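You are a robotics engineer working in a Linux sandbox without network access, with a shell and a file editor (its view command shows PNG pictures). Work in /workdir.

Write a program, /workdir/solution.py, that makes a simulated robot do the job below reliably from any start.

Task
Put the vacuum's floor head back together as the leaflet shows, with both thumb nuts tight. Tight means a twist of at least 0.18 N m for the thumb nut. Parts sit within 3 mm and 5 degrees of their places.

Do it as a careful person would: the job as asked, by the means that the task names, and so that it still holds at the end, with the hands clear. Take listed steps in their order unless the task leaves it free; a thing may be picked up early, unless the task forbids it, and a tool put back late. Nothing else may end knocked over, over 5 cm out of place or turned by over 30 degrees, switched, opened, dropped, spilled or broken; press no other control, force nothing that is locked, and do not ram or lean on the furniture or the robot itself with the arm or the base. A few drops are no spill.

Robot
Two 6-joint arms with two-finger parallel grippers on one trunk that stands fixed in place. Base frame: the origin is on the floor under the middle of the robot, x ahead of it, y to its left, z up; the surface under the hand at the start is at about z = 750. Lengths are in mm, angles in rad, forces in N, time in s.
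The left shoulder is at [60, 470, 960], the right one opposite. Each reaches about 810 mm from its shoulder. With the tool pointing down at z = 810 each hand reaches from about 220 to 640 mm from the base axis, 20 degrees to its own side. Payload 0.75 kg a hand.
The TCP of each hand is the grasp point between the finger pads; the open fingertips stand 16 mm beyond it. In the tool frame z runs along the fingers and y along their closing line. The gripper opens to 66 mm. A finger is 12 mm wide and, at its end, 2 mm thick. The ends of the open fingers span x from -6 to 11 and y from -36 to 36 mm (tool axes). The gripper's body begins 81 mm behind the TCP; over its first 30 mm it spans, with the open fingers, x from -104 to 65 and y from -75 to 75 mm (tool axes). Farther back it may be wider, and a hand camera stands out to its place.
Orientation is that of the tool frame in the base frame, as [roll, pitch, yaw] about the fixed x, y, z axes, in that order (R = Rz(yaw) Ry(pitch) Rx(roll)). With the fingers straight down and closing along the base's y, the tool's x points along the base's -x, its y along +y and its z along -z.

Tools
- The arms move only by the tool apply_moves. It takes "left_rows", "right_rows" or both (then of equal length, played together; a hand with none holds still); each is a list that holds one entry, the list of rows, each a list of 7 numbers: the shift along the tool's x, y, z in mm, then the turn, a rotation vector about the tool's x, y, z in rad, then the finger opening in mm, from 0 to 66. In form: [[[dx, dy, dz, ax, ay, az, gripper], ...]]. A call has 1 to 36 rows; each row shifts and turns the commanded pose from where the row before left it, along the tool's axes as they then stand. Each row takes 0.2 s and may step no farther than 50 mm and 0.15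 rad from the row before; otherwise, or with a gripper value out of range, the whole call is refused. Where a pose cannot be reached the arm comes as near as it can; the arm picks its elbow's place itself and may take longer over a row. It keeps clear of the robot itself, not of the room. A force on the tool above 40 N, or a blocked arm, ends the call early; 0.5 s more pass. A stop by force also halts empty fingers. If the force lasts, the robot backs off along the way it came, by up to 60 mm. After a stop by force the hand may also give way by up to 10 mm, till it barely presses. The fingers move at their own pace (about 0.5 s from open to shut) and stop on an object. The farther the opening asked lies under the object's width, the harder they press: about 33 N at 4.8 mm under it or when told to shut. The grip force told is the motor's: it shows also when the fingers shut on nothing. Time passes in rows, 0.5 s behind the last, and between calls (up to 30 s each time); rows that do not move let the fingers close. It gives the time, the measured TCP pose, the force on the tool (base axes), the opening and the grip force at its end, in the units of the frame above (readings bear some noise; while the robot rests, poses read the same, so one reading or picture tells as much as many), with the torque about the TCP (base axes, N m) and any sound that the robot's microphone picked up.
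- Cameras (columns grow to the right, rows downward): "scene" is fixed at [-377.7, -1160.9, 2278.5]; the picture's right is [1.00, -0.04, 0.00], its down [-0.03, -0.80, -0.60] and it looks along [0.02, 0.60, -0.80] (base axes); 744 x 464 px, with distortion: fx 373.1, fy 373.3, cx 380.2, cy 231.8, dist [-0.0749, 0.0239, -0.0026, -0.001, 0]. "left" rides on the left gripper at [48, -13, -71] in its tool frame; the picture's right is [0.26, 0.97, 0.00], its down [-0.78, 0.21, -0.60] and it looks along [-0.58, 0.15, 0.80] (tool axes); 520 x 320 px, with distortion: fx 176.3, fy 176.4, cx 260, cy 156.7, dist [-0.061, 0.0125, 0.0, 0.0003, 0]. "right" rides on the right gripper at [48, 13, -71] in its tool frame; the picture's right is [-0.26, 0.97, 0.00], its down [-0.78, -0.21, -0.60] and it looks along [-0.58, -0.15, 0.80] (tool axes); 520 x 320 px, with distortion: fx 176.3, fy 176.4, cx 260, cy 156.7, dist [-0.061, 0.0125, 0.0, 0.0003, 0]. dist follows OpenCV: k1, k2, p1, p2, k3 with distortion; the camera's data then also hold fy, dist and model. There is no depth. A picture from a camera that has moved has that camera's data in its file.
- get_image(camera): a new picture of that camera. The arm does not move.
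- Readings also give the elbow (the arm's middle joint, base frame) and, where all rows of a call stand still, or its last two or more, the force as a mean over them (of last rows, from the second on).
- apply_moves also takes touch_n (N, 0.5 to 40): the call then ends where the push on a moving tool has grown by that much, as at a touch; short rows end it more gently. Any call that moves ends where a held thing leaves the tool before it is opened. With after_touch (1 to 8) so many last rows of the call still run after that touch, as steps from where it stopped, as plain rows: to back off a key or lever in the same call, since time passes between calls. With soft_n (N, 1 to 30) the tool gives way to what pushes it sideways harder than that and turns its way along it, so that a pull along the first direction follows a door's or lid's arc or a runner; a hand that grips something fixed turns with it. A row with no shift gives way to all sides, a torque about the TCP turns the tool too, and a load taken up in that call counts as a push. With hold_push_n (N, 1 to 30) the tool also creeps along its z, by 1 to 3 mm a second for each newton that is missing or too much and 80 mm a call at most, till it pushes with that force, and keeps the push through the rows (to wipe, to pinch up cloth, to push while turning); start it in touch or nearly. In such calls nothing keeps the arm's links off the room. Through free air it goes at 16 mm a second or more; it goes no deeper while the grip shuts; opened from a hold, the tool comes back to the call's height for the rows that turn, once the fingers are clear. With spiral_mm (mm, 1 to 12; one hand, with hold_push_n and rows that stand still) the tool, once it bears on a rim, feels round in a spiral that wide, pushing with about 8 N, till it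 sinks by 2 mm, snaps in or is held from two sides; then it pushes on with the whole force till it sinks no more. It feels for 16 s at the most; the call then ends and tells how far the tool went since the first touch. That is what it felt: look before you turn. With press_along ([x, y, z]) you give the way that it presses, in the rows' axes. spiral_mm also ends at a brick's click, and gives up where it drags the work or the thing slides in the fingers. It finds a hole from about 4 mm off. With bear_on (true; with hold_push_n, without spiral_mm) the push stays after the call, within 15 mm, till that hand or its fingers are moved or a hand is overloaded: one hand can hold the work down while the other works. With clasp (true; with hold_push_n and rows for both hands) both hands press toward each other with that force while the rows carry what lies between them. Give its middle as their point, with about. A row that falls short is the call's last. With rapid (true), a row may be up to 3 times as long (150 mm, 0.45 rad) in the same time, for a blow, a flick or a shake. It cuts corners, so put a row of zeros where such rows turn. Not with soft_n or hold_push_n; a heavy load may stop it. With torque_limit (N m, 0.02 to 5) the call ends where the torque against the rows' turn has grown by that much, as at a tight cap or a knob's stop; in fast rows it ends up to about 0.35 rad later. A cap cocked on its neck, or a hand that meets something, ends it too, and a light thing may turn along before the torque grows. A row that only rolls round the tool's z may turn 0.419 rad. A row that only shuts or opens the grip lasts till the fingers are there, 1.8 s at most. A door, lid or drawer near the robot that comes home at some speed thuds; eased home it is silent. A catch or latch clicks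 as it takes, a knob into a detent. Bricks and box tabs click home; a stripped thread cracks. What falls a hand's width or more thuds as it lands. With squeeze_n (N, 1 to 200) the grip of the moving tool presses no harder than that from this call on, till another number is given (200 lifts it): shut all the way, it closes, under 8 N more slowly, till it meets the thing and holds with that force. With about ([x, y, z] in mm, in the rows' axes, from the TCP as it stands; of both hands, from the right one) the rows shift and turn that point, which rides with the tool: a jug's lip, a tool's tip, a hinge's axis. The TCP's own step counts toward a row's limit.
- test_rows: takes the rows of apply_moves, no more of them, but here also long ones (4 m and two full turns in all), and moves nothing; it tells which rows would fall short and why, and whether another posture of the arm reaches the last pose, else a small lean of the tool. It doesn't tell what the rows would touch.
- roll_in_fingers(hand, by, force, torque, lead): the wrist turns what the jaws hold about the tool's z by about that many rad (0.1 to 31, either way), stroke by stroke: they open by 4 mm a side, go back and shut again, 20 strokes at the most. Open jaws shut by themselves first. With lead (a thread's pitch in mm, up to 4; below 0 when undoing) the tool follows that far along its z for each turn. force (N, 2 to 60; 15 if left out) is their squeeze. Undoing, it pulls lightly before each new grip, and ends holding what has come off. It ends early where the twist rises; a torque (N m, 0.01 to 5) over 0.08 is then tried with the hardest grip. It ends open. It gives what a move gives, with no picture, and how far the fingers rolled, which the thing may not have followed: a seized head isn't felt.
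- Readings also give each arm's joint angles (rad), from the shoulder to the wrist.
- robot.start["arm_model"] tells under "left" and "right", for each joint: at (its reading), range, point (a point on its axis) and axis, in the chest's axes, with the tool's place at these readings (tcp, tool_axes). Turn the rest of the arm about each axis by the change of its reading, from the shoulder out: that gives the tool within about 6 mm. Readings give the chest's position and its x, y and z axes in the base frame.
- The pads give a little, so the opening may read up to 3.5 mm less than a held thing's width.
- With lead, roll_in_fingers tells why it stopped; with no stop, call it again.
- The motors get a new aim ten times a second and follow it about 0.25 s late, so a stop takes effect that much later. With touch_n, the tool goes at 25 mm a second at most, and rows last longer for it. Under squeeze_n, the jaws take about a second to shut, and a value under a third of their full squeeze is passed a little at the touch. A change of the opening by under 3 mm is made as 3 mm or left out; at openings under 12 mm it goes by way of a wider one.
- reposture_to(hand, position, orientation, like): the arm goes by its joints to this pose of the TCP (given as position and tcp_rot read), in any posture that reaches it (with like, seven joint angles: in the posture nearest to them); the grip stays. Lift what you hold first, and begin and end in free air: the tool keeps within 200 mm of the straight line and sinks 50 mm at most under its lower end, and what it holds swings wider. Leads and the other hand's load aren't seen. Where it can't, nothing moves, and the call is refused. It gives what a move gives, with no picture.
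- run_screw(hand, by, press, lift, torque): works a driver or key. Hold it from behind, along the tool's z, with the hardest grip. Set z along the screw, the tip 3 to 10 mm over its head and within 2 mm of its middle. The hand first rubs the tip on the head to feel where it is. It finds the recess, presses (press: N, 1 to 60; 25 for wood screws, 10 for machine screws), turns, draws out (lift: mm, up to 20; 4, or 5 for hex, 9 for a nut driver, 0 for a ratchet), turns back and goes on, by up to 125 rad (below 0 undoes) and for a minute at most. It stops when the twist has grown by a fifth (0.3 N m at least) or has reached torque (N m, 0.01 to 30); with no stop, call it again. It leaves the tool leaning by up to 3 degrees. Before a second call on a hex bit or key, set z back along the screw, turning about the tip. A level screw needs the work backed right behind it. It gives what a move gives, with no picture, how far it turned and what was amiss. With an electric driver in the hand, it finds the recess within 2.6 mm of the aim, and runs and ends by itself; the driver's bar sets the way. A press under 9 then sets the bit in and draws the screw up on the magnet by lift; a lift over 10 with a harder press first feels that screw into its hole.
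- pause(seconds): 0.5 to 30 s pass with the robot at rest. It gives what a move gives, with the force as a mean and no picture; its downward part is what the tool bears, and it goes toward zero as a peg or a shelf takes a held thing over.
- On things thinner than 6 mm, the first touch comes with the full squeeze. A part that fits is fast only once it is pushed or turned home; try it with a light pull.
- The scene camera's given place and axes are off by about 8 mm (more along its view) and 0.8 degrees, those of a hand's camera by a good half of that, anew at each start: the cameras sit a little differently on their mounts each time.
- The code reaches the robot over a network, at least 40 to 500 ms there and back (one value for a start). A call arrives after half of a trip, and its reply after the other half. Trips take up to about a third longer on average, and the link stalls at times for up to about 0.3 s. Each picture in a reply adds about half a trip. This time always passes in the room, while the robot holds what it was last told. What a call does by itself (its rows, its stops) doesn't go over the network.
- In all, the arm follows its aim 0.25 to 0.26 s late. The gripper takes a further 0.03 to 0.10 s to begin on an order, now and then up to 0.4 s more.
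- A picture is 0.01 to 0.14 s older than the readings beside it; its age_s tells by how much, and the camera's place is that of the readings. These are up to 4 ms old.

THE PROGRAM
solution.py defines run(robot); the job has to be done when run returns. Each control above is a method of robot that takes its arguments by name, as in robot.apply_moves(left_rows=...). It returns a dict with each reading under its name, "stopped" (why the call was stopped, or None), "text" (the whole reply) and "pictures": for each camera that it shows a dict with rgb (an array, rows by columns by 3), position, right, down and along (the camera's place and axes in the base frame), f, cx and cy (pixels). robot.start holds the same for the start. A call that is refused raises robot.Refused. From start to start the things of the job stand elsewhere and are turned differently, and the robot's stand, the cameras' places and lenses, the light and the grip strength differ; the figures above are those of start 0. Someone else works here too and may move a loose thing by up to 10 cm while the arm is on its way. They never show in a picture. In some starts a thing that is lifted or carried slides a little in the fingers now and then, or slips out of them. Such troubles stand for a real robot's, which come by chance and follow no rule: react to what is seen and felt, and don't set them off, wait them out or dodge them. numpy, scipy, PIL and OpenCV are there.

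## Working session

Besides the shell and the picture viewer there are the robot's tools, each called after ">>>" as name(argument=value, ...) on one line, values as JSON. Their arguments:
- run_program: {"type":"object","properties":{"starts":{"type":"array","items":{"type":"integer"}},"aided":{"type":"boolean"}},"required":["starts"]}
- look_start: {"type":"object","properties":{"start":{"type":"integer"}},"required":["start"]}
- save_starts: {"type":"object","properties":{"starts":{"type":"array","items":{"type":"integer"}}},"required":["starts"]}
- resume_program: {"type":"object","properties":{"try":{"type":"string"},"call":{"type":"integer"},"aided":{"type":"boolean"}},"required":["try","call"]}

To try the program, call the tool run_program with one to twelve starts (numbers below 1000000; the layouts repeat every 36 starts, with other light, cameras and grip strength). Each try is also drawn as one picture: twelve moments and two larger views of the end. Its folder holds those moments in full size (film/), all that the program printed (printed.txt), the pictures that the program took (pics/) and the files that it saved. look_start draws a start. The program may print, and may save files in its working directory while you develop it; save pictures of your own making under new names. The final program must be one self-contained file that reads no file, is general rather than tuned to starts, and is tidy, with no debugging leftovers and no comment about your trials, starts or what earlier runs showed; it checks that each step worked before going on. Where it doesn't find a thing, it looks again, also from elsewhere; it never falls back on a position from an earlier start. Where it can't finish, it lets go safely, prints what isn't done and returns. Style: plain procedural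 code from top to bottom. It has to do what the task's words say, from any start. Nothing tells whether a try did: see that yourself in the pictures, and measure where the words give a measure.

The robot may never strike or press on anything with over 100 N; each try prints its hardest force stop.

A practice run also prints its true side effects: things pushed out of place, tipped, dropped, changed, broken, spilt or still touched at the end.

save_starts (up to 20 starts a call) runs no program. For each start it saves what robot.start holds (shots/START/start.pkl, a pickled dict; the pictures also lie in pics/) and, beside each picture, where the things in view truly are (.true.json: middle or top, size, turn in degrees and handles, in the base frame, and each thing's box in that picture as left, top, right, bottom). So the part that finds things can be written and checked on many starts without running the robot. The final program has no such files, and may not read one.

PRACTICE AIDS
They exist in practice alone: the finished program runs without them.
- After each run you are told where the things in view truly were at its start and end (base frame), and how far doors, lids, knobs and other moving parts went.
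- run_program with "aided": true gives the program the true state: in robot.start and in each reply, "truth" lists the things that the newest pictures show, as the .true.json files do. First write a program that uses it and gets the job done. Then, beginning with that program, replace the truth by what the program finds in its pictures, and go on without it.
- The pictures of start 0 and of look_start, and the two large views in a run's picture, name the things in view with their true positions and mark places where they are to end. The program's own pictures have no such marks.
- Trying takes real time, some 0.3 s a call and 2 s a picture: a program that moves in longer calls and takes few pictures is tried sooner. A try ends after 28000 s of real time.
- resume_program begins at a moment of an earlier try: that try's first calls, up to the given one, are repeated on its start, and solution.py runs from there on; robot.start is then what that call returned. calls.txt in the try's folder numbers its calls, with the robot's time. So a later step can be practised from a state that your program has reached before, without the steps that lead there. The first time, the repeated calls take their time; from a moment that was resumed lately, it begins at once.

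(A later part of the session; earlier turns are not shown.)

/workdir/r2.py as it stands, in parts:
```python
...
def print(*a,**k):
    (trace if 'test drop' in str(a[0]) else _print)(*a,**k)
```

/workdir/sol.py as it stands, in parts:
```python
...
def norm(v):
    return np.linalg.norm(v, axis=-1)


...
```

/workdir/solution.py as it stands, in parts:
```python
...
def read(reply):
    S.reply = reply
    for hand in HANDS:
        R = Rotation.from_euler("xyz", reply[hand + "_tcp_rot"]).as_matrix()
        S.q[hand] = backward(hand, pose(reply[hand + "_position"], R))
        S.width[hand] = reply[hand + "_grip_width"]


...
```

>>> run_program(starts=[187,188,189,190,191,192,193,194,195,196,197,198])

```text
start 187: the program ran to its end; ended at 1362 s after 637 calls; force stops 0; side effects: none; picture: runs/065_start187/film.png
truly, at the start (base frame, mm): bearing block middle [305.0, 268.0, 777.0], turned 28.0 degrees; small wheel middle [343.0, -163.0, 779.0], turned -93.0 degrees; bearing block middle [316.0, -16.0, 777.0], turned 124.0 degrees; small wheel middle [313.0, -399.0, 779.0], turned -134.0 degrees; brush roller middle [525.0, 320.0, 775.0], turned 62.0 degrees; sole plate middle [600.0, -341.0, 766.0], turned -87.0 degrees; thumb nut middle [619.0, -184.0, 765.0], turned 15.0 degrees; thumb nut middle [338.0, -217.0, 765.0], turned 163.0 degrees; floor head housing middle [484.0, -50.0, 781.0], turned -90.0 degrees; vacuum repair board middle [485.0, -50.0, 764.0], turned -90.0 degrees
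truly, at the end (base frame, mm): bearing block middle [402.0, 53.0, 781.0], turned 93.0 degrees; small wheel middle [462.0, 38.0, 785.0], turned 94.0 degrees; bearing block middle [414.0, -179.0, 781.0], turned 93.0 degrees; small wheel middle [473.0, -158.0, 785.0], turned -87.0 degrees; brush roller middle [408.0, -64.0, 783.0], turned -87.0 degrees; sole plate middle [439.0, -62.0, 796.0], turned -87.0 degrees; thumb nut middle [465.0, -7.0, 798.0], turned 11.0 degrees; thumb nut middle [471.0, -111.0, 798.0], turned 122.0 degrees; floor head housing middle [469.0, -59.0, 781.0], turned -87.0 degrees; vacuum repair board middle [469.0, -59.0, 764.0], turned -87.0 degrees
The floor head is together and both nuts are tight.

start 188: the program ran to its end; ended at 1548 s after 680 calls; force stops 0; side effects: none; picture: runs/065_start188/film.png
truly, at the start (base frame, mm): bearing block middle [366.0, 327.0, 777.0], turned 132.0 degrees; small wheel middle [318.0, 24.0, 779.0], turned -115.0 degrees; bearing block middle [304.0, 347.0, 777.0], turned -151.0 degrees; small wheel middle [306.0, -287.0, 779.0], turned -164.0 degrees; brush roller middle [567.0, 378.0, 775.0], turned 70.0 degrees; sole plate middle [530.0, -245.0, 774.0], turned -90.0 degrees; thumb nut middle [371.0, -204.0, 765.0], turned -167.0 degrees; thumb nut middle [286.0, -162.0, 760.0], turned -131.0 degrees; floor head housing middle [484.0, 50.0, 781.0], turned -90.0 degrees; vacuum repair board middle [485.0, 50.0, 764.0], turned -90.0 degrees
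truly, at the end (base frame, mm): bearing block middle [423.0, -59.0, 781.0], turned -90.0 degrees; small wheel middle [484.0, 155.0, 785.0], turned -90.0 degrees; bearing block middle [425.0, 174.0, 781.0], turned -90.0 degrees; small wheel middle [483.0, -41.0, 785.0], turned 90.0 degrees; brush roller middle [424.0, 58.0, 783.0], turned -91.0 degrees; sole plate middle [456.0, 59.0, 796.0], turned -90.0 degrees; thumb nut middle [484.0, 6.0, 798.0], turned 136.0 degrees; thumb nut middle [484.0, 110.0, 798.0], turned -81.0 degrees; floor head housing middle [485.0, 58.0, 781.0], turned -90.0 degrees; vacuum repair board middle [485.0, 57.0, 764.0], turned -90.0 degrees
The floor head is together and both nuts are tight.

start 189: the program ran to its end; ended at 1168 s after 551 calls; force stops 0; side effects: none; picture: runs/065_start189/film.png
truly, at the start (base frame, mm): bearing block middle [302.0, 108.0, 777.0], turned 93.0 degrees; small wheel middle [399.0, -111.0, 779.0], turned -175.0 degrees; bearing block middle [303.0, 265.0, 777.0], turned -102.0 degrees; small wheel middle [314.0, -300.0, 779.0], turned 66.0 degrees; brush roller middle [550.0, 408.0, 775.0], turned 97.0 degrees; sole plate middle [530.0, -245.0, 774.0], turned -90.0 degrees; thumb nut middle [399.0, -377.0, 765.0], turned -113.0 degrees; thumb nut middle [431.0, -164.0, 765.0], turned 54.0 degrees; floor head housing middle [484.0, 50.0, 781.0], turned -90.0 degrees; vacuum repair board middle [485.0, 50.0, 764.0], turned -90.0 degrees
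truly, at the end (base frame, mm): bearing block middle [424.0, -66.0, 781.0], turned 91.0 degrees; small wheel middle [479.0, 150.0, 785.0], turned -89.0 degrees; bearing block middle [419.0, 166.0, 781.0], turned -89.0 degrees; small wheel middle [483.0, -47.0, 785.0], turned 91.0 degrees; brush roller middle [421.0, 51.0, 783.0], turned 91.0 degrees; sole plate middle [453.0, 52.0, 796.0], turned -89.0 degrees; thumb nut middle [483.0, 0.0, 798.0], turned -73.0 degrees; thumb nut middle [481.0, 104.0, 798.0], turned 73.0 degrees; floor head housing middle [482.0, 52.0, 781.0], turned -89.0 degrees; vacuum repair board middle [483.0, 51.0, 764.0], turned -89.0 degrees
The floor head is together and both nuts are tight.

start 190: the program ran to its end; ended at 1691 s after 687 calls; force stops 0; side effects: none; picture: runs/065_start190/film.png
truly, at the start (base frame, mm): bearing block middle [359.0, 286.0, 777.0], turned -168.0 degrees; small wheel middle [309.0, -390.0, 779.0], turned -117.0 degrees; bearing block middle [310.0, 78.0, 777.0], turned 147.0 degrees; small wheel middle [356.0, -455.0, 779.0], turned -1.0 degrees; brush roller middle [380.0, 295.0, 775.0], turned 102.0 degrees; sole plate middle [530.0, -345.0, 774.0], turned -90.0 degrees; thumb nut middle [621.0, -208.0, 765.0], turned 9.0 degrees; thumb nut middle [616.0, -157.0, 765.0], turned 29.0 degrees; floor head housing middle [484.0, -50.0, 781.0], turned -90.0 degrees; vacuum repair board middle [485.0, -50.0, 764.0], turned -90.0 degrees
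truly, at the end (base frame, mm): bearing block middle [420.0, 71.0, 781.0], turned 87.0 degrees; small wheel middle [479.0, 50.0, 785.0], turned 87.0 degrees; bearing block middle [409.0, -161.0, 781.0], turned 87.0 degrees; small wheel middle [469.0, -146.0, 785.0], turned -93.0 degrees; brush roller middle [414.0, -45.0, 783.0], turned 87.0 degrees; sole plate middle [446.0, -46.0, 796.0], turned -93.0 degrees; thumb nut middle [472.0, -100.0, 798.0], turned 16.0 degrees; thumb nut middle [477.0, 4.0, 798.0], turned 10.0 degrees; floor head housing middle [475.0, -48.0, 781.0], turned -93.0 degrees; vacuum repair board middle [476.0, -47.0, 764.0], turned -93.0 degrees
Mishap: the right arm was stopped: stopped in row 3 (right hand): the held thing left the tool; the commanded pose is now the measured one.
The floor head is together and both nuts are tight.

start 191: the program ran to its end; ended at 1340 s after 662 calls; force stops 0; side effects: none; picture: runs/065_start191/film.png
truly, at the start (base frame, mm): bearing block middle [321.0, -33.0, 777.0], turned 57.0 degrees; small wheel middle [425.0, -118.0, 779.0], turned -28.0 degrees; bearing block middle [342.0, 64.0, 777.0], turned 11.0 degrees; small wheel middle [615.0, -42.0, 779.0], turned -173.0 degrees; brush roller middle [430.0, 401.0, 775.0], turned -118.0 degrees; sole plate middle [530.0, -245.0, 774.0], turned -90.0 degrees; thumb nut middle [289.0, -228.0, 762.0], turned 115.0 degrees; thumb nut middle [375.0, -378.0, 765.0], turned -147.0 degrees; floor head housing middle [483.0, 50.0, 781.0], turned -90.0 degrees; vacuum repair board middle [485.0, 50.0, 764.0], turned -90.0 degrees
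truly, at the end (base frame, mm): bearing block middle [412.0, -60.0, 781.0], turned -90.0 degrees; small wheel middle [473.0, -42.0, 785.0], turned -90.0 degrees; bearing block middle [413.0, 172.0, 781.0], turned 90.0 degrees; small wheel middle [473.0, 154.0, 785.0], turned -90.0 degrees; brush roller middle [413.0, 54.0, 783.0], turned 90.0 degrees; sole plate middle [444.0, 56.0, 796.0], turned -90.0 degrees; thumb nut middle [473.0, 107.0, 798.0], turned 104.0 degrees; thumb nut middle [473.0, 3.0, 798.0], turned -105.0 degrees; floor head housing middle [473.0, 55.0, 781.0], turned -90.0 degrees; vacuum repair board middle [474.0, 54.0, 764.0], turned -90.0 degrees
The floor head is together and both nuts are tight.

start 192: the program ran to its end; ended at 1358 s after 667 calls; force stops 0; side effects: none; picture: runs/065_start192/film.png
truly, at the start (base frame, mm): bearing block middle [357.0, 337.0, 777.0], turned 61.0 degrees; small wheel middle [341.0, 140.0, 779.0], turned -123.0 degrees; bearing block middle [313.0, 197.0, 777.0], turned -72.0 degrees; small wheel middle [394.0, -88.0, 779.0], turned -122.0 degrees; brush roller middle [538.0, 452.0, 775.0], turned -173.0 degrees; sole plate middle [617.0, -257.0, 769.0], turned -10.0 degrees; thumb nut middle [355.0, -222.0, 765.0], turned -15.0 degrees; thumb nut middle [396.0, -143.0, 765.0], turned -20.0 degrees; floor head housing middle [483.0, 100.0, 781.0], turned -90.0 degrees; vacuum repair board middle [485.0, 100.0, 764.0], turned -90.0 degrees; floor head leaflet middle [780.0, 50.0, 883.0], turned -90.0 degrees
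truly, at the end (base frame, mm): bearing block middle [422.0, 217.0, 781.0], turned 90.0 degrees; small wheel middle [482.0, 197.0, 785.0], turned -90.0 degrees; bearing block middle [421.0, -15.0, 781.0], turned -90.0 degrees; small wheel middle [481.0, 3.0, 785.0], turned -90.0 degrees; brush roller middle [422.0, 102.0, 783.0], turned 90.0 degrees; sole plate middle [453.0, 101.0, 796.0], turned -90.0 degrees; thumb nut middle [481.0, 48.0, 798.0], turned -38.0 degrees; thumb nut middle [482.0, 152.0, 798.0], turned -27.0 degrees; floor head housing middle [482.0, 100.0, 781.0], turned -90.0 degrees; vacuum repair board middle [482.0, 99.0, 764.0], turned -90.0 degrees
truly, parts that move: brown carton front bottom flap turns from 90 (shut) to 0 (open) degrees: 0.1 at the start, 0.1 to 0.1 on the way, 0.1 at the end
Mishap: the left arm was stopped: stopped in row 10 (left hand): the held thing left the tool; the commanded pose is now the measured one.
The floor head is together and both nuts are tight.

start 193: the program ran to its end; ended at 1243 s after 619 calls; force stops 0; side effects: none; picture: runs/065_start193/film.png
truly, at the start (base frame, mm): bearing block middle [321.0, 227.0, 777.0], turned 107.0 degrees; small wheel middle [433.0, -138.0, 779.0], turned 176.0 degrees; bearing block middle [363.0, 122.0, 777.0], turned -180.0 degrees; small wheel middle [417.0, -313.0, 779.0], turned 0.0 degrees; brush roller middle [583.0, 351.0, 775.0], turned -156.0 degrees; sole plate middle [530.0, -245.0, 774.0], turned -90.0 degrees; thumb nut middle [330.0, -396.0, 761.0], turned 163.0 degrees; thumb nut middle [304.0, -98.0, 765.0], turned 82.0 degrees; floor head housing middle [483.0, 50.0, 781.0], turned -90.0 degrees; vacuum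 repair board middle [485.0, 50.0, 764.0], turned -90.0 degrees
truly, at the end (base frame, mm): bearing block middle [418.0, 168.0, 781.0], turned 91.0 degrees; small wheel middle [478.0, 151.0, 785.0], turned -89.0 degrees; bearing block middle [423.0, -64.0, 781.0], turned 91.0 degrees; small wheel middle [482.0, -45.0, 785.0], turned -90.0 degrees; brush roller middle [421.0, 52.0, 783.0], turned 91.0 degrees; sole plate middle [452.0, 53.0, 796.0], turned -89.0 degrees; thumb nut middle [481.0, 1.0, 798.0], turned -23.0 degrees; thumb nut middle [479.0, 105.0, 798.0], turned 98.0 degrees; floor head housing middle [481.0, 53.0, 781.0], turned -89.0 degrees; vacuum repair board middle [481.0, 52.0, 764.0], turned -89.0 degrees
The floor head is together and both nuts are tight.

start 194: the program ran to its end; ended at 1415 s after 671 calls; force stops 0; side effects: none; picture: runs/065_start194/film.png
truly, at the start (base frame, mm): bearing block middle [346.0, 176.0, 777.0], turned 82.0 degrees; small wheel middle [387.0, -381.0, 779.0], turned 153.0 degrees; bearing block middle [392.0, 240.0, 777.0], turned -177.0 degrees; small wheel middle [373.0, -29.0, 779.0], turned 179.0 degrees; brush roller middle [667.0, 386.0, 775.0], turned 106.0 degrees; sole plate middle [580.0, -245.0, 774.0], turned -90.0 degrees; thumb nut middle [468.0, -144.0, 765.0], turned 108.0 degrees; thumb nut middle [686.0, -183.0, 765.0], turned -128.0 degrees; floor head housing middle [533.0, 50.0, 781.0], turned -90.0 degrees; vacuum repair board middle [535.0, 50.0, 764.0], turned -90.0 degrees
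truly, at the end (base frame, mm): bearing block middle [468.0, -66.0, 781.0], turned -90.0 degrees; small wheel middle [528.0, -47.0, 785.0], turned 90.0 degrees; bearing block middle [469.0, 167.0, 781.0], turned -90.0 degrees; small wheel middle [528.0, 149.0, 785.0], turned -89.0 degrees; brush roller middle [469.0, 51.0, 783.0], turned 90.0 degrees; sole plate middle [500.0, 52.0, 796.0], turned -90.0 degrees; thumb nut middle [529.0, 103.0, 798.0], turned 136.0 degrees; thumb nut middle [529.0, -1.0, 798.0], turned -57.0 degrees; floor head housing middle [529.0, 51.0, 781.0], turned -90.0 degrees
The floor head is together and both nuts are tight.

start 195: the program ran to its end; ended at 1344 s after 623 calls; force stops 0; side effects: none; picture: runs/065_start195/film.png
truly, at the start (base frame, mm): bearing block middle [348.0, 2.0, 777.0], turned -127.0 degrees; small wheel middle [425.0, -340.0, 779.0], turned -9.0 degrees; bearing block middle [303.0, 176.0, 777.0], turned 27.0 degrees; small wheel middle [380.0, -468.0, 779.0], turned -83.0 degrees; brush roller middle [561.0, 275.0, 775.0], turned 131.0 degrees; sole plate middle [530.0, -345.0, 774.0], turned -90.0 degrees; thumb nut middle [341.0, -324.0, 765.0], turned 75.0 degrees; thumb nut middle [306.0, -167.0, 765.0], turned 80.0 degrees; floor head housing middle [484.0, -50.0, 781.0], turned -90.0 degrees; vacuum repair board middle [485.0, -50.0, 764.0], turned -90.0 degrees
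truly, at the end (base frame, mm): bearing block middle [411.0, -156.0, 781.0], turned 86.0 degrees; small wheel middle [484.0, 54.0, 785.0], turned 86.0 degrees; bearing block middle [425.0, 76.0, 781.0], turned 87.0 degrees; small wheel middle [472.0, -142.0, 785.0], turned -95.0 degrees; brush roller middle [418.0, -41.0, 783.0], turned 87.0 degrees; sole plate middle [450.0, -42.0, 796.0], turned -93.0 degrees; thumb nut middle [475.0, -96.0, 798.0], turned 114.0 degrees; thumb nut middle [481.0, 8.0, 798.0], turned 31.0 degrees; floor head housing middle [479.0, -44.0, 781.0], turned -93.0 degrees; vacuum repair board middle [479.0, -43.0, 764.0], turned -93.0 degrees
The floor head is together and both nuts are tight.

start 196: the program ran to its end; ended at 1437 s after 668 calls; force stops 0; side effects: none; picture: runs/065_start196/film.png
truly, at the start (base frame, mm): bearing block middle [315.0, 3.0, 777.0], turned 179.0 degrees; small wheel middle [301.0, 87.0, 779.0], turned -58.0 degrees; bearing block middle [376.0, 221.0, 777.0], turned -50.0 degrees; small wheel middle [306.0, -292.0, 779.0], turned -2.0 degrees; brush roller middle [584.0, 457.0, 775.0], turned 119.0 degrees; sole plate middle [572.0, -290.0, 774.0], turned -94.0 degrees; thumb nut middle [366.0, -286.0, 765.0], turned 83.0 degrees; thumb nut middle [304.0, -193.0, 765.0], turned 162.0 degrees; floor head housing middle [483.0, 50.0, 781.0], turned -90.0 degrees; vacuum repair board middle [485.0, 50.0, 764.0], turned -90.0 degrees
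truly, at the end (base frame, mm): bearing block middle [425.0, -64.0, 781.0], turned 93.0 degrees; small wheel middle [472.0, 154.0, 785.0], turned 93.0 degrees; bearing block middle [411.0, 168.0, 781.0], turned 93.0 degrees; small wheel middle [484.0, -43.0, 785.0], turned -86.0 degrees; brush roller middle [418.0, 52.0, 783.0], turned 93.0 degrees; sole plate middle [450.0, 53.0, 796.0], turned -87.0 degrees; thumb nut middle [481.0, 3.0, 798.0], turned 64.0 degrees; thumb nut middle [475.0, 107.0, 798.0], turned 176.0 degrees; floor head housing middle [478.0, 55.0, 781.0], turned -87.0 degrees; vacuum repair board middle [479.0, 54.0, 764.0], turned -87.0 degrees
The floor head is together and both nuts are tight.

start 197: the program ran to its end; ended at 1492 s after 701 calls; force stops 0; side effects: none; picture: runs/065_start197/film.png
truly, at the start (base frame, mm): bearing block middle [403.0, 13.0, 777.0], turned -155.0 degrees; small wheel middle [428.0, 151.0, 779.0], turned 42.0 degrees; bearing block middle [471.0, 277.0, 777.0], turned -16.0 degrees; small wheel middle [412.0, -268.0, 779.0], turned -6.0 degrees; brush roller middle [624.0, 402.0, 775.0], turned -18.0 degrees; sole plate middle [630.0, -195.0, 774.0], turned -90.0 degrees; thumb nut middle [499.0, -236.0, 765.0], turned 73.0 degrees; thumb nut middle [719.0, -157.0, 765.0], turned 109.0 degrees; floor head housing middle [583.0, 100.0, 781.0], turned -90.0 degrees; vacuum repair board middle [585.0, 100.0, 764.0], turned -90.0 degrees
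truly, at the end (base frame, mm): bearing block middle [522.0, -21.0, 781.0], turned 93.0 degrees; small wheel middle [568.0, 196.0, 785.0], turned 94.0 degrees; bearing block middle [508.0, 211.0, 781.0], turned 93.0 degrees; small wheel middle [580.0, 2.0, 785.0], turned -87.0 degrees; brush roller middle [514.0, 94.0, 783.0], turned -87.0 degrees; sole plate middle [547.0, 97.0, 796.0], turned -86.0 degrees; thumb nut middle [578.0, 47.0, 798.0], turned 53.0 degrees; thumb nut middle [571.0, 151.0, 798.0], turned -165.0 degrees; floor head housing middle [575.0, 99.0, 781.0], turned -86.0 degrees
The floor head is together and both nuts are tight.

start 198: the program ran to its end; ended at 1356 s after 648 calls; force stops 0; side effects: none; picture: runs/065_start198/film.png
truly, at the start (base frame, mm): bearing block middle [351.0, 33.0, 777.0], turned -64.0 degrees; small wheel middle [364.0, -233.0, 779.0], turned -1.0 degrees; bearing block middle [361.0, 181.0, 777.0], turned 85.0 degrees; small wheel middle [432.0, -258.0, 779.0], turned 160.0 degrees; brush roller middle [534.0, 277.0, 775.0], turned -17.0 degrees; sole plate middle [582.0, -351.0, 775.0], turned -82.0 degrees; thumb nut middle [289.0, -246.0, 762.0], turned -64.0 degrees; thumb nut middle [289.0, -105.0, 761.0], turned 104.0 degrees; floor head housing middle [484.0, -50.0, 781.0], turned -90.0 degrees; vacuum repair board middle [485.0, -50.0, 764.0], turned -90.0 degrees
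truly, at the end (base frame, mm): bearing block middle [421.0, -169.0, 781.0], turned 92.0 degrees; small wheel middle [472.0, 48.0, 785.0], turned 92.0 degrees; bearing block middle [412.0, 63.0, 781.0], turned 92.0 degrees; small wheel middle [480.0, -148.0, 785.0], turned 92.0 degrees; brush roller middle [417.0, -54.0, 783.0], turned -88.0 degrees; sole plate middle [447.0, -51.0, 796.0], turned -88.0 degrees; thumb nut middle [478.0, -103.0, 798.0], turned 172.0 degrees; thumb nut middle [474.0, 1.0, 798.0], turned -78.0 degrees; floor head housing middle [476.0, -51.0, 781.0], turned -88.0 degrees; vacuum repair board middle [477.0, -50.0, 764.0], turned -88.0 degrees
truly, parts that move: brown carton front bottom flap turns from 90 (shut) to 0 (open) degrees: 0.1 at the start, 0.1 to 0.1 on the way, 0.1 at the end
The floor head is together and both nuts are tight.
```

```bash
cd /workdir && cat > chk2.py <<'E'
import numpy as np,sys
# block wheel block wheel roller plate nut nut housing
def check(D):
    for s,t in D.items():
        A=np.array([r.split() for r in t.split(';')],float)
        def two(i,j): return [i,j] if A[i,1]<A[j,1] else [j,i]
        A=A[two(0,2)+[4]+two(1,3)+[5]+two(6,7)+[8]]
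        N=np.array([(-60,-116.2),(-60,116.2),(-60,0),(0,-98),(0,98),(-28.3,0),(0,-52),(0,52),(0.3,0)],float); k=[0,1,6,7,8]
        a,b=N[k]-N[k].mean(0),A[k,:2]-A[k,:2].mean(0); th=np.arctan2((a[:,0]*b[:,1]-a[:,1]*b[:,0]).sum(),(a*b).sum())
        R=np.array([[np.cos(th),-np.sin(th)],[np.sin(th),np.cos(th)]]); e=(A[:,:2]-A[k,:2].mean(0))@R+N[k].mean(0)-N
        print(s,'off mm',np.linalg.norm(e,axis=1).round(1),'roller',e[2].round(1))
if __name__=='__main__': check({
187:"402 53;462 38;414 -179;473 -158;408 -64;439 -62;465 -7;471 -111;469 -59",
188:"423 -59;484 155;425 174;483 -41;424 58;456 59;484 6;484 110;485 58",
189:"424 -66;479 150;419 166;483 -47;421 51;453 52;483 0;481 104;482 52",
190:"420 71;479 50;409 -161;469 -146;414 -45;446 -46;472 -100;477 4;475 -48",
191:"412 -60;473 -42;413 172;473 154;413 54;444 56;473 107;473 3;473 55",
192:"422 217;482 197;421 -15;481 3;422 102;453 101;481 48;482 152;482 100",
193:"418 168;478 151;423 -64;482 -45;421 52;452 53;481 1;479 105;481 53",
194:"468 -66;528 -47;469 167;528 149;469 51;500 52;529 103;529 -1;529 51",
195:"411 -156;484 54;425 76;472 -142;418 -41;450 -42;475 -96;481 8;479 -44",
196:"425 -64;472 154;411 168;484 -43;418 52;450 53;481 3;475 107;478 55",
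197:"522 -21;568 196;508 211;580 2;514 94;547 97;578 47;571 151;575 99",
198:"421 -169;472 48;412 63;480 -148;417 -54;447 -51;478 -103;474 1;476 -51"})
E
python chk2.py; cat runs/065_start190/printed.txt; grep -n "thud\|left the tool" runs/065_start19[02]/calls.txt | cut -c1-250
```

```text
187 off mm [0.6 0.5 1.5 0.9 1.  1.4 0.2 0.5 0.7] roller [-0.3 -1.4]
188 off mm [0.9 0.3 0.1 0.9 0.9 1.2 0.4 0.5 0.6] roller [-0.1  0. ]
189 off mm [0.4 0.6 1.  1.2 0.6 1.  0.3 0.5 0.3] roller [-0.7  0.6]
190 off mm [0.1 0.1 0.6 0.9 0.2 0.6 0.1 0.  0.2] roller [-0.6  0.1]
191 off mm [0.6 0.4 1.6 1.  0.8 0.7 0.6 0.3 0.3] roller [ 0.3 -1.6]
192 off mm [0.6 0.3 1.4 0.8 1.3 0.6 0.3 0.3 0.3] roller [0.5 1.4]
193 off mm [0.4 0.1 0.7 0.4 0.3 0.5 0.4 0.3 0.4] roller [0.7 0.1]
194 off mm [0.8 0.1 0.3 0.6 1.  1.3 0.5 0.3 0.3] roller [0.3 0.1]
195 off mm [0.3 0.3 0.8 0.4 0.  0.2 0.3 0.3 0.6] roller [-0.2 -0.8]
196 off mm [0.4 0.4 0.3 0.5 1.  0.6 0.3 0.2 0.3] roller [0.  0.3]
197 off mm [0.2 0.4 1.4 1.2 0.9 0.6 0.1 0.5 0.1] roller [-0.9 -1.1]
198 off mm [0.5 0.3 1.2 0.8 1.  1.3 0.2 0.2 0.4] roller [ 0.8 -0.9]
Mishap: the right arm was stopped: stopped in row 3 (right hand): the held thing left the tool; the commanded pose is now the measured one.
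The floor head is together and both nuts are tight.
```

View /workdir/runs/065_start190/film.png

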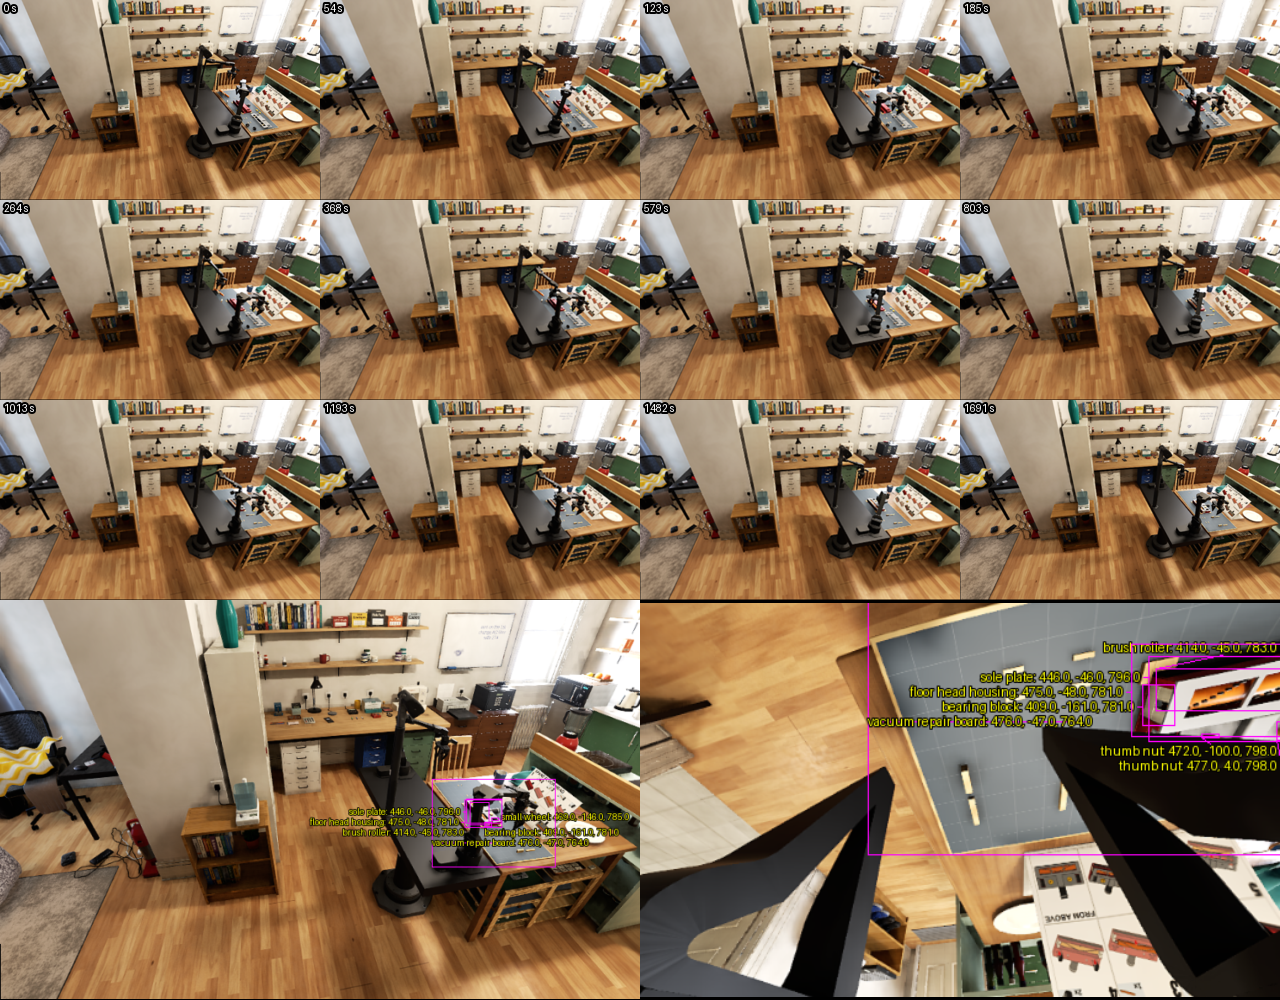

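```bash
cd /workdir && python - <<'E'
import ast,tokenize,io
src=open('solution.py').read()
for t in tokenize.generate_tokens(io.StringIO(src).readline):
    if t.type==tokenize.COMMENT and not t.string.startswith('# ---'): print(t.start[0],t.string)
E
grep -n -i "trial\|start [0-9]\|earlier\|run [0-9]\|debug\|todo\|print(" solution.py; python -m pyflakes solution.py 2>&1 | head
```

```text
17 # what the program knows as it runs
99 # the middle between the fingertips, in the tool's frame
103 # by how much a moving joint trails its command
104 # N mm for each rad
130 # S.cal holds the board's x, y, z and yaw in the base frame, then for each hand the errors of its
131 # six joint readings and of its camera's mount. S.cov is the covariance of all these.
398 # One finger about the middle of its tip, y outward: a wedge and the knuckle below the camera.
403 # Its three straight edges against the background, each with a direction that leaves the finger.
451 # half sizes of the mat within the board's wooden rim
849 # The share of a part's edges that the pictures must bear out for it to count as seen.
958 # How a part can lie: its turn before the yaw, the range of yaws that differ, and how many to try.
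1137 # the housing's nest
1139 # the housing's neck
1140 # chocks
1143 # How far each kind of part stands out under the shape that is fitted to its edges.
1336 # How far a part may be expected to shift and turn about the fingertips.
1572 # a stop takes the command back to the arm
1601 # fingers that snap shut would jolt the housing, and the roller along its bearings
1640 # the fingers have slid off the nut
1748 # The seats in the housing's frame, in the leaflet's order, and the hands that may fill them.
1757 # How far off in x, y, z and tilt a seated part may be measured. A wheel that is in its pocket at all lies right,
1758 # and so does a plate that lies flat, though it may have drawn the housing along in its nest.
1789 # as a last resort it is set down right where it is
1816:            print(f"Mishap: {trouble}.")
1954:    print(f"Not done: {', '.join(undone)}." if undone else "The floor head is together and both nuts are tight.")
python3.13: No module named pyflakes
```

>>> run_program(starts=[199,200,201,202,203,204,205,206,207,208,209,210])

```text
start 199: the program ran to its end; ended at 1471 s after 683 calls; force stops 0; side effects: none; picture: runs/066_start199/film.png
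truly, at the start (base frame, mm): bearing block middle [349.0, 130.0, 777.0], turned -32.0 degrees; small wheel middle [346.0, -160.0, 779.0], turned 38.0 degrees; bearing block middle [305.0, 218.0, 777.0], turned 121.0 degrees; small wheel middle [429.0, -365.0, 779.0], turned -95.0 degrees; brush roller middle [572.0, 226.0, 775.0], turned 24.0 degrees; sole plate middle [530.0, -345.0, 774.0], turned -90.0 degrees; thumb nut middle [328.0, -321.0, 765.0], turned -4.0 degrees; thumb nut middle [347.0, -445.0, 765.0], turned 81.0 degrees; floor head housing middle [484.0, -50.0, 781.0], turned -90.0 degrees; vacuum repair board middle [485.0, -50.0, 764.0], turned -90.0 degrees
truly, at the end (base frame, mm): bearing block middle [414.0, -159.0, 781.0], turned -91.0 degrees; small wheel middle [476.0, 55.0, 785.0], turned 89.0 degrees; bearing block middle [417.0, 73.0, 781.0], turned 89.0 degrees; small wheel middle [475.0, -142.0, 785.0], turned -91.0 degrees; brush roller middle [415.0, -43.0, 783.0], turned -91.0 degrees; sole plate middle [448.0, -44.0, 796.0], turned -91.0 degrees; thumb nut middle [476.0, 8.0, 798.0], turned 20.0 degrees; thumb nut middle [475.0, -96.0, 798.0], turned 117.0 degrees; floor head housing middle [476.0, -44.0, 781.0], turned -91.0 degrees; vacuum repair board middle [477.0, -43.0, 764.0], turned -91.0 degrees
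Mishap: the nut is not where it was.
The floor head is together and both nuts are tight.

start 200: the program ran to its end; ended at 1453 s after 666 calls; force stops 0; side effects: none; picture: runs/066_start200/film.png
truly, at the start (base frame, mm): bearing block middle [377.0, 129.0, 777.0], turned 123.0 degrees; small wheel middle [361.0, -443.0, 779.0], turned -146.0 degrees; bearing block middle [401.0, 255.0, 777.0], turned 2.0 degrees; small wheel middle [457.0, -345.0, 779.0], turned -90.0 degrees; brush roller middle [537.0, 311.0, 777.0], turned 112.0 degrees; sole plate middle [580.0, -345.0, 774.0], turned -90.0 degrees; thumb nut middle [389.0, -373.0, 765.0], turned -90.0 degrees; thumb nut middle [689.0, -182.0, 765.0], turned 99.0 degrees; floor head housing middle [534.0, -50.0, 781.0], turned -90.0 degrees; vacuum repair board middle [535.0, -50.0, 764.0], turned -90.0 degrees
truly, at the end (base frame, mm): bearing block middle [470.0, -171.0, 781.0], turned -90.0 degrees; small wheel middle [530.0, -154.0, 785.0], turned -91.0 degrees; bearing block middle [472.0, 60.0, 781.0], turned 89.0 degrees; small wheel middle [532.0, 42.0, 785.0], turned 90.0 degrees; brush roller middle [470.0, -56.0, 783.0], turned 89.0 degrees; sole plate middle [503.0, -54.0, 796.0], turned -91.0 degrees; thumb nut middle [531.0, -108.0, 798.0], turned -74.0 degrees; thumb nut middle [532.0, -4.0, 798.0], turned 114.0 degrees; floor head housing middle [532.0, -56.0, 781.0], turned -91.0 degrees
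The floor head is together and both nuts are tight.

start 201: the program ran to its end; ended at 1520 s after 683 calls; force stops 0; side effects: none; picture: runs/066_start201/film.png
truly, at the start (base frame, mm): bearing block middle [350.0, -60.0, 777.0], turned -160.0 degrees; small wheel middle [471.0, -221.0, 779.0], turned -14.0 degrees; bearing block middle [378.0, 74.0, 777.0], turned -155.0 degrees; small wheel middle [348.0, -163.0, 779.0], turned -116.0 degrees; brush roller middle [601.0, 292.0, 775.0], turned -170.0 degrees; sole plate middle [639.0, -322.0, 774.0], turned 88.0 degrees; thumb nut middle [416.0, -484.0, 765.0], turned -115.0 degrees; thumb nut middle [364.0, -465.0, 765.0], turned 159.0 degrees; floor head housing middle [534.0, -50.0, 781.0], turned -90.0 degrees; vacuum repair board middle [535.0, -50.0, 764.0], turned -90.0 degrees
truly, at the end (base frame, mm): bearing block middle [472.0, -167.0, 781.0], turned 92.0 degrees; small wheel middle [531.0, -147.0, 785.0], turned -87.0 degrees; bearing block middle [463.0, 66.0, 781.0], turned -88.0 degrees; small wheel middle [524.0, 49.0, 785.0], turned -88.0 degrees; brush roller middle [467.0, -51.0, 783.0], turned 92.0 degrees; sole plate middle [499.0, -49.0, 796.0], turned -88.0 degrees; thumb nut middle [530.0, -101.0, 798.0], turned -64.0 degrees; thumb nut middle [526.0, 3.0, 798.0], turned -174.0 degrees; floor head housing middle [528.0, -49.0, 781.0], turned -88.0 degrees
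Mishap: the wheel is not where it was.
The floor head is together and both nuts are tight.

start 202: the program ran to its end; ended at 1464 s after 688 calls; force stops 0; side effects: none; picture: runs/066_start202/film.png
truly, at the start (base frame, mm): bearing block middle [322.0, 105.0, 777.0], turned -163.0 degrees; small wheel middle [335.0, -377.0, 779.0], turned 41.0 degrees; bearing block middle [319.0, 231.0, 777.0], turned 104.0 degrees; small wheel middle [406.0, -357.0, 779.0], turned -172.0 degrees; brush roller middle [418.0, 284.0, 775.0], turned 76.0 degrees; sole plate middle [530.0, -345.0, 774.0], turned -90.0 degrees; thumb nut middle [424.0, -245.0, 765.0], turned 179.0 degrees; thumb nut middle [317.0, -310.0, 765.0], turned 33.0 degrees; floor head housing middle [484.0, -50.0, 781.0], turned -90.0 degrees; vacuum repair board middle [485.0, -50.0, 764.0], turned -90.0 degrees
truly, at the end (base frame, mm): bearing block middle [417.0, -167.0, 781.0], turned 90.0 degrees; small wheel middle [477.0, -149.0, 785.0], turned 90.0 degrees; bearing block middle [418.0, 65.0, 781.0], turned 90.0 degrees; small wheel middle [477.0, 47.0, 785.0], turned -89.0 degrees; brush roller middle [418.0, -51.0, 783.0], turned 90.0 degrees; sole plate middle [449.0, -51.0, 796.0], turned -90.0 degrees; thumb nut middle [478.0, 1.0, 798.0], turned -132.0 degrees; thumb nut middle [477.0, -103.0, 798.0], turned 51.0 degrees; floor head housing middle [478.0, -51.0, 781.0], turned -90.0 degrees; vacuum repair board middle [478.0, -50.0, 764.0], turned -90.0 degrees
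The floor head is together and both nuts are tight.

start 203: the program ran to its end; ended at 1362 s after 664 calls; force stops 0; side effects: none; picture: runs/066_start203/film.png
truly, at the start (base frame, mm): bearing block middle [408.0, 288.0, 777.0], turned -173.0 degrees; small wheel middle [380.0, -18.0, 779.0], turned -3.0 degrees; bearing block middle [360.0, 288.0, 777.0], turned 54.0 degrees; small wheel middle [383.0, -316.0, 779.0], turned 47.0 degrees; brush roller middle [557.0, 131.0, 775.0], turned 11.0 degrees; sole plate middle [580.0, -345.0, 774.0], turned -90.0 degrees; thumb nut middle [454.0, -230.0, 765.0], turned 16.0 degrees; thumb nut middle [663.0, -127.0, 765.0], turned -162.0 degrees; floor head housing middle [534.0, -50.0, 781.0], turned -90.0 degrees; vacuum repair board middle [535.0, -50.0, 764.0], turned -90.0 degrees
truly, at the end (base frame, mm): bearing block middle [459.0, 65.0, 781.0], turned -88.0 degrees; small wheel middle [520.0, 50.0, 785.0], turned 93.0 degrees; bearing block middle [468.0, -167.0, 781.0], turned -88.0 degrees; small wheel middle [528.0, -146.0, 785.0], turned 92.0 degrees; brush roller middle [463.0, -52.0, 783.0], turned -88.0 degrees; sole plate middle [495.0, -49.0, 796.0], turned -88.0 degrees; thumb nut middle [526.0, -100.0, 798.0], turned 8.0 degrees; thumb nut middle [522.0, 4.0, 798.0], turned -84.0 degrees
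The floor head is together and both nuts are tight.

start 204: the program ran to its end; ended at 1507 s after 676 calls; force stops 0; side effects: none; picture: runs/066_start204/film.png
truly, at the start (base frame, mm): bearing block middle [380.0, 179.0, 777.0], turned 104.0 degrees; small wheel middle [402.0, -288.0, 779.0], turned -10.0 degrees; bearing block middle [407.0, 119.0, 777.0], turned 171.0 degrees; small wheel middle [673.0, -110.0, 779.0], turned -5.0 degrees; brush roller middle [451.0, 422.0, 775.0], turned 4.0 degrees; sole plate middle [580.0, -195.0, 774.0], turned -90.0 degrees; thumb nut middle [358.0, -81.0, 765.0], turned -56.0 degrees; thumb nut middle [450.0, -56.0, 765.0], turned -10.0 degrees; floor head housing middle [534.0, 100.0, 781.0], turned -90.0 degrees; vacuum repair board middle [535.0, 100.0, 764.0], turned -90.0 degrees
truly, at the end (base frame, mm): bearing block middle [470.0, 216.0, 781.0], turned 88.0 degrees; small wheel middle [523.0, 0.0, 785.0], turned -92.0 degrees; bearing block middle [462.0, -16.0, 781.0], turned 88.0 degrees; small wheel middle [529.0, 197.0, 785.0], turned 88.0 degrees; brush roller middle [467.0, 101.0, 783.0], turned -92.0 degrees; sole plate middle [498.0, 100.0, 796.0], turned -92.0 degrees; thumb nut middle [525.0, 46.0, 798.0], turned -67.0 degrees; thumb nut middle [528.0, 150.0, 798.0], turned 2.0 degrees; floor head housing middle [527.0, 98.0, 781.0], turned -92.0 degrees; vacuum repair board middle [527.0, 97.0, 764.0], turned -92.0 degrees
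The floor head is together and both nuts are tight.

start 205: the program ran to its end; ended at 1306 s after 642 calls; force stops 0; side effects: none; picture: runs/066_start205/film.png
truly, at the start (base frame, mm): bearing block middle [343.0, 226.0, 777.0], turned 28.0 degrees; small wheel middle [334.0, -17.0, 779.0], turned 13.0 degrees; bearing block middle [348.0, 371.0, 777.0], turned -19.0 degrees; small wheel middle [310.0, -279.0, 779.0], turned 92.0 degrees; brush roller middle [514.0, 328.0, 775.0], turned 60.0 degrees; sole plate middle [530.0, -295.0, 774.0], turned -90.0 degrees; thumb nut middle [334.0, -438.0, 765.0], turned 39.0 degrees; thumb nut middle [623.0, -117.0, 765.0], turned -113.0 degrees; floor head housing middle [484.0, 0.0, 781.0], turned -90.0 degrees; vacuum repair board middle [485.0, 0.0, 764.0], turned -90.0 degrees
truly, at the end (base frame, mm): bearing block middle [421.0, -118.0, 781.0], turned -89.0 degrees; small wheel middle [478.0, 98.0, 785.0], turned 90.0 degrees; bearing block middle [419.0, 115.0, 781.0], turned 91.0 degrees; small wheel middle [481.0, -98.0, 785.0], turned 91.0 degrees; brush roller middle [420.0, -1.0, 783.0], turned -90.0 degrees; sole plate middle [452.0, 0.0, 796.0], turned -90.0 degrees; thumb nut middle [480.0, -53.0, 798.0], turned 53.0 degrees; thumb nut middle [479.0, 51.0, 798.0], turned -39.0 degrees
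truly, parts that move: brown carton front bottom flap turns from 90 (shut) to 0 (open) degrees: 0.1 at the start, 0.1 to 0.1 on the way, 0.1 at the end
The floor head is together and both nuts are tight.

start 206: the program ran to its end; ended at 1666 s after 745 calls; force stops 0; side effects: none; picture: runs/066_start206/film.png
truly, at the start (base frame, mm): bearing block middle [347.0, 199.0, 777.0], turned 128.0 degrees; small wheel middle [665.0, -98.0, 779.0], turned -106.0 degrees; bearing block middle [430.0, 387.0, 777.0], turned -130.0 degrees; small wheel middle [405.0, -140.0, 779.0], turned -32.0 degrees; brush roller middle [594.0, 314.0, 775.0], turned 30.0 degrees; sole plate middle [634.0, -331.0, 774.0], turned 91.0 degrees; thumb nut middle [465.0, -419.0, 765.0], turned -79.0 degrees; thumb nut middle [357.0, -381.0, 765.0], turned -84.0 degrees; floor head housing middle [534.0, 0.0, 781.0], turned -90.0 degrees; vacuum repair board middle [535.0, 0.0, 764.0], turned -90.0 degrees
truly, at the end (base frame, mm): bearing block middle [466.0, -111.0, 781.0], turned -88.0 degrees; small wheel middle [520.0, 105.0, 785.0], turned 92.0 degrees; bearing block middle [459.0, 121.0, 781.0], turned -88.0 degrees; small wheel middle [526.0, -92.0, 785.0], turned -88.0 degrees; brush roller middle [463.0, 4.0, 783.0], turned -88.0 degrees; sole plate middle [494.0, 4.0, 796.0], turned -88.0 degrees; thumb nut middle [525.0, -46.0, 798.0], turned -27.0 degrees; thumb nut middle [521.0, 58.0, 798.0], turned 69.0 degrees
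truly, parts that move: brown carton front bottom flap turns from 90 (shut) to 0 (open) degrees: 0.1 at the start, 0.1 to 0.1 on the way, 0.1 at the end
Mishap: the fingers missed the nut.
The floor head is together and both nuts are tight.

start 207: the program ran to its end; ended at 1315 s after 658 calls; force stops 1, the hardest at 40 N; side effects: none; picture: runs/066_start207/film.png
truly, at the start (base frame, mm): bearing block middle [300.0, 134.0, 777.0], turned 63.0 degrees; small wheel middle [336.0, 40.0, 779.0], turned 72.0 degrees; bearing block middle [351.0, 137.0, 777.0], turned -162.0 degrees; small wheel middle [350.0, -318.0, 779.0], turned -44.0 degrees; brush roller middle [414.0, 299.0, 775.0], turned 24.0 degrees; sole plate middle [530.0, -295.0, 774.0], turned -90.0 degrees; thumb nut middle [340.0, -377.0, 765.0], turned -57.0 degrees; thumb nut middle [354.0, -165.0, 765.0], turned 179.0 degrees; floor head housing middle [484.0, 0.0, 781.0], turned -90.0 degrees; vacuum repair board middle [485.0, 0.0, 764.0], turned -90.0 degrees
truly, at the end (base frame, mm): bearing block middle [407.0, -114.0, 781.0], turned -92.0 degrees; small wheel middle [475.0, 97.0, 785.0], turned 89.0 degrees; bearing block middle [417.0, 118.0, 781.0], turned -92.0 degrees; small wheel middle [468.0, -98.0, 785.0], turned -92.0 degrees; brush roller middle [412.0, 1.0, 783.0], turned -92.0 degrees; sole plate middle [444.0, 2.0, 796.0], turned -92.0 degrees; thumb nut middle [470.0, -53.0, 798.0], turned -43.0 degrees; thumb nut middle [474.0, 51.0, 798.0], turned -125.0 degrees
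Mishap: the right arm was stopped: stopped in row 1 (right hand): the force on the tool passed its limit at 40 N (the readings are from after the stop); the commanded pose is now the measured one.
The floor head is together and both nuts are tight.

start 208: the program ran to its end; ended at 1327 s after 637 calls; force stops 0; side effects: none; picture: runs/066_start208/film.png
truly, at the start (base frame, mm): bearing block middle [355.0, 347.0, 777.0], turned -93.0 degrees; small wheel middle [465.0, -225.0, 779.0], turned 151.0 degrees; bearing block middle [663.0, 112.0, 777.0], turned -143.0 degrees; small wheel middle [401.0, -365.0, 779.0], turned -4.0 degrees; brush roller middle [607.0, 272.0, 775.0], turned 116.0 degrees; sole plate middle [613.0, -352.0, 772.0], turned 2.0 degrees; thumb nut middle [404.0, -179.0, 765.0], turned 135.0 degrees; thumb nut middle [339.0, -170.0, 761.0], turned -32.0 degrees; floor head housing middle [534.0, 0.0, 781.0], turned -90.0 degrees; vacuum repair board middle [535.0, 0.0, 764.0], turned -90.0 degrees
truly, at the end (base frame, mm): bearing block middle [478.0, 115.0, 781.0], turned -88.0 degrees; small wheel middle [538.0, 98.0, 785.0], turned -89.0 degrees; bearing block middle [481.0, -118.0, 781.0], turned 91.0 degrees; brush roller middle [479.0, -1.0, 783.0], turned 91.0 degrees; sole plate middle [511.0, -1.0, 796.0], turned -89.0 degrees; thumb nut middle [541.0, -53.0, 798.0], turned 86.0 degrees; thumb nut middle [539.0, 51.0, 798.0], turned 143.0 degrees
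The floor head is together and both nuts are tight.

start 209: the program ran to its end; ended at 1259 s after 623 calls; force stops 0; side effects: none; picture: runs/066_start209/film.png
truly, at the start (base frame, mm): bearing block middle [327.0, -156.0, 777.0], turned 89.0 degrees; small wheel middle [392.0, -371.0, 779.0], turned -178.0 degrees; bearing block middle [303.0, 132.0, 777.0], turned 122.0 degrees; small wheel middle [342.0, -28.0, 779.0], turned 3.0 degrees; brush roller middle [480.0, 151.0, 775.0], turned -3.0 degrees; sole plate middle [530.0, -345.0, 774.0], turned -90.0 degrees; thumb nut middle [414.0, -436.0, 765.0], turned -10.0 degrees; thumb nut middle [440.0, -352.0, 765.0], turned 95.0 degrees; floor head housing middle [484.0, -50.0, 781.0], turned -90.0 degrees; vacuum repair board middle [485.0, -50.0, 764.0], turned -90.0 degrees
truly, at the end (base frame, mm): bearing block middle [408.0, -168.0, 781.0], turned 87.0 degrees; small wheel middle [469.0, -152.0, 785.0], turned 87.0 degrees; bearing block middle [420.0, 65.0, 781.0], turned -93.0 degrees; small wheel middle [479.0, 44.0, 785.0], turned 87.0 degrees; brush roller middle [414.0, -51.0, 783.0], turned -93.0 degrees; sole plate middle [446.0, -53.0, 796.0], turned -92.0 degrees; thumb nut middle [472.0, -107.0, 798.0], turned 4.0 degrees; thumb nut middle [477.0, -3.0, 798.0], turned 174.0 degrees; floor head housing middle [475.0, -55.0, 781.0], turned -93.0 degrees; vacuum repair board middle [475.0, -54.0, 764.0], turned -93.0 degrees
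Mishap: the right arm was stopped: stopped in row 6 (right hand): the held thing left the tool; the commanded pose is now the measured one.
The floor head is together and both nuts are tight.

start 210: the program ran to its end; ended at 1657 s after 759 calls; force stops 0; side effects: none; picture: runs/066_start210/film.png
truly, at the start (base frame, mm): bearing block middle [396.0, -94.0, 777.0], turned 85.0 degrees; small wheel middle [456.0, -89.0, 779.0], turned -1.0 degrees; bearing block middle [508.0, 112.0, 777.0], turned -77.0 degrees; small wheel middle [401.0, -143.0, 779.0], turned -79.0 degrees; brush roller middle [644.0, 267.0, 775.0], turned 21.0 degrees; sole plate middle [630.0, -345.0, 774.0], turned -90.0 degrees; thumb nut middle [387.0, -244.0, 761.0], turned -151.0 degrees; thumb nut middle [733.0, -297.0, 765.0], turned 155.0 degrees; floor head housing middle [584.0, -50.0, 781.0], turned -90.0 degrees; vacuum repair board middle [585.0, -50.0, 764.0], turned -90.0 degrees
truly, at the end (base frame, mm): bearing block middle [514.0, -169.0, 781.0], turned 88.0 degrees; small wheel middle [584.0, 42.0, 785.0], turned 88.0 degrees; bearing block middle [524.0, 62.0, 781.0], turned -92.0 degrees; small wheel middle [575.0, -153.0, 785.0], turned -94.0 degrees; brush roller middle [520.0, -53.0, 783.0], turned -92.0 degrees; sole plate middle [550.0, -55.0, 796.0], turned -92.0 degrees; thumb nut middle [581.0, -4.0, 798.0], turned 155.0 degrees; thumb nut middle [577.0, -108.0, 798.0], turned 99.0 degrees
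Mishap: the left arm was stopped: stopped in row 21 (left hand): the held thing left the tool; the commanded pose is now the measured one.
The floor head is together and both nuts are tight.
```

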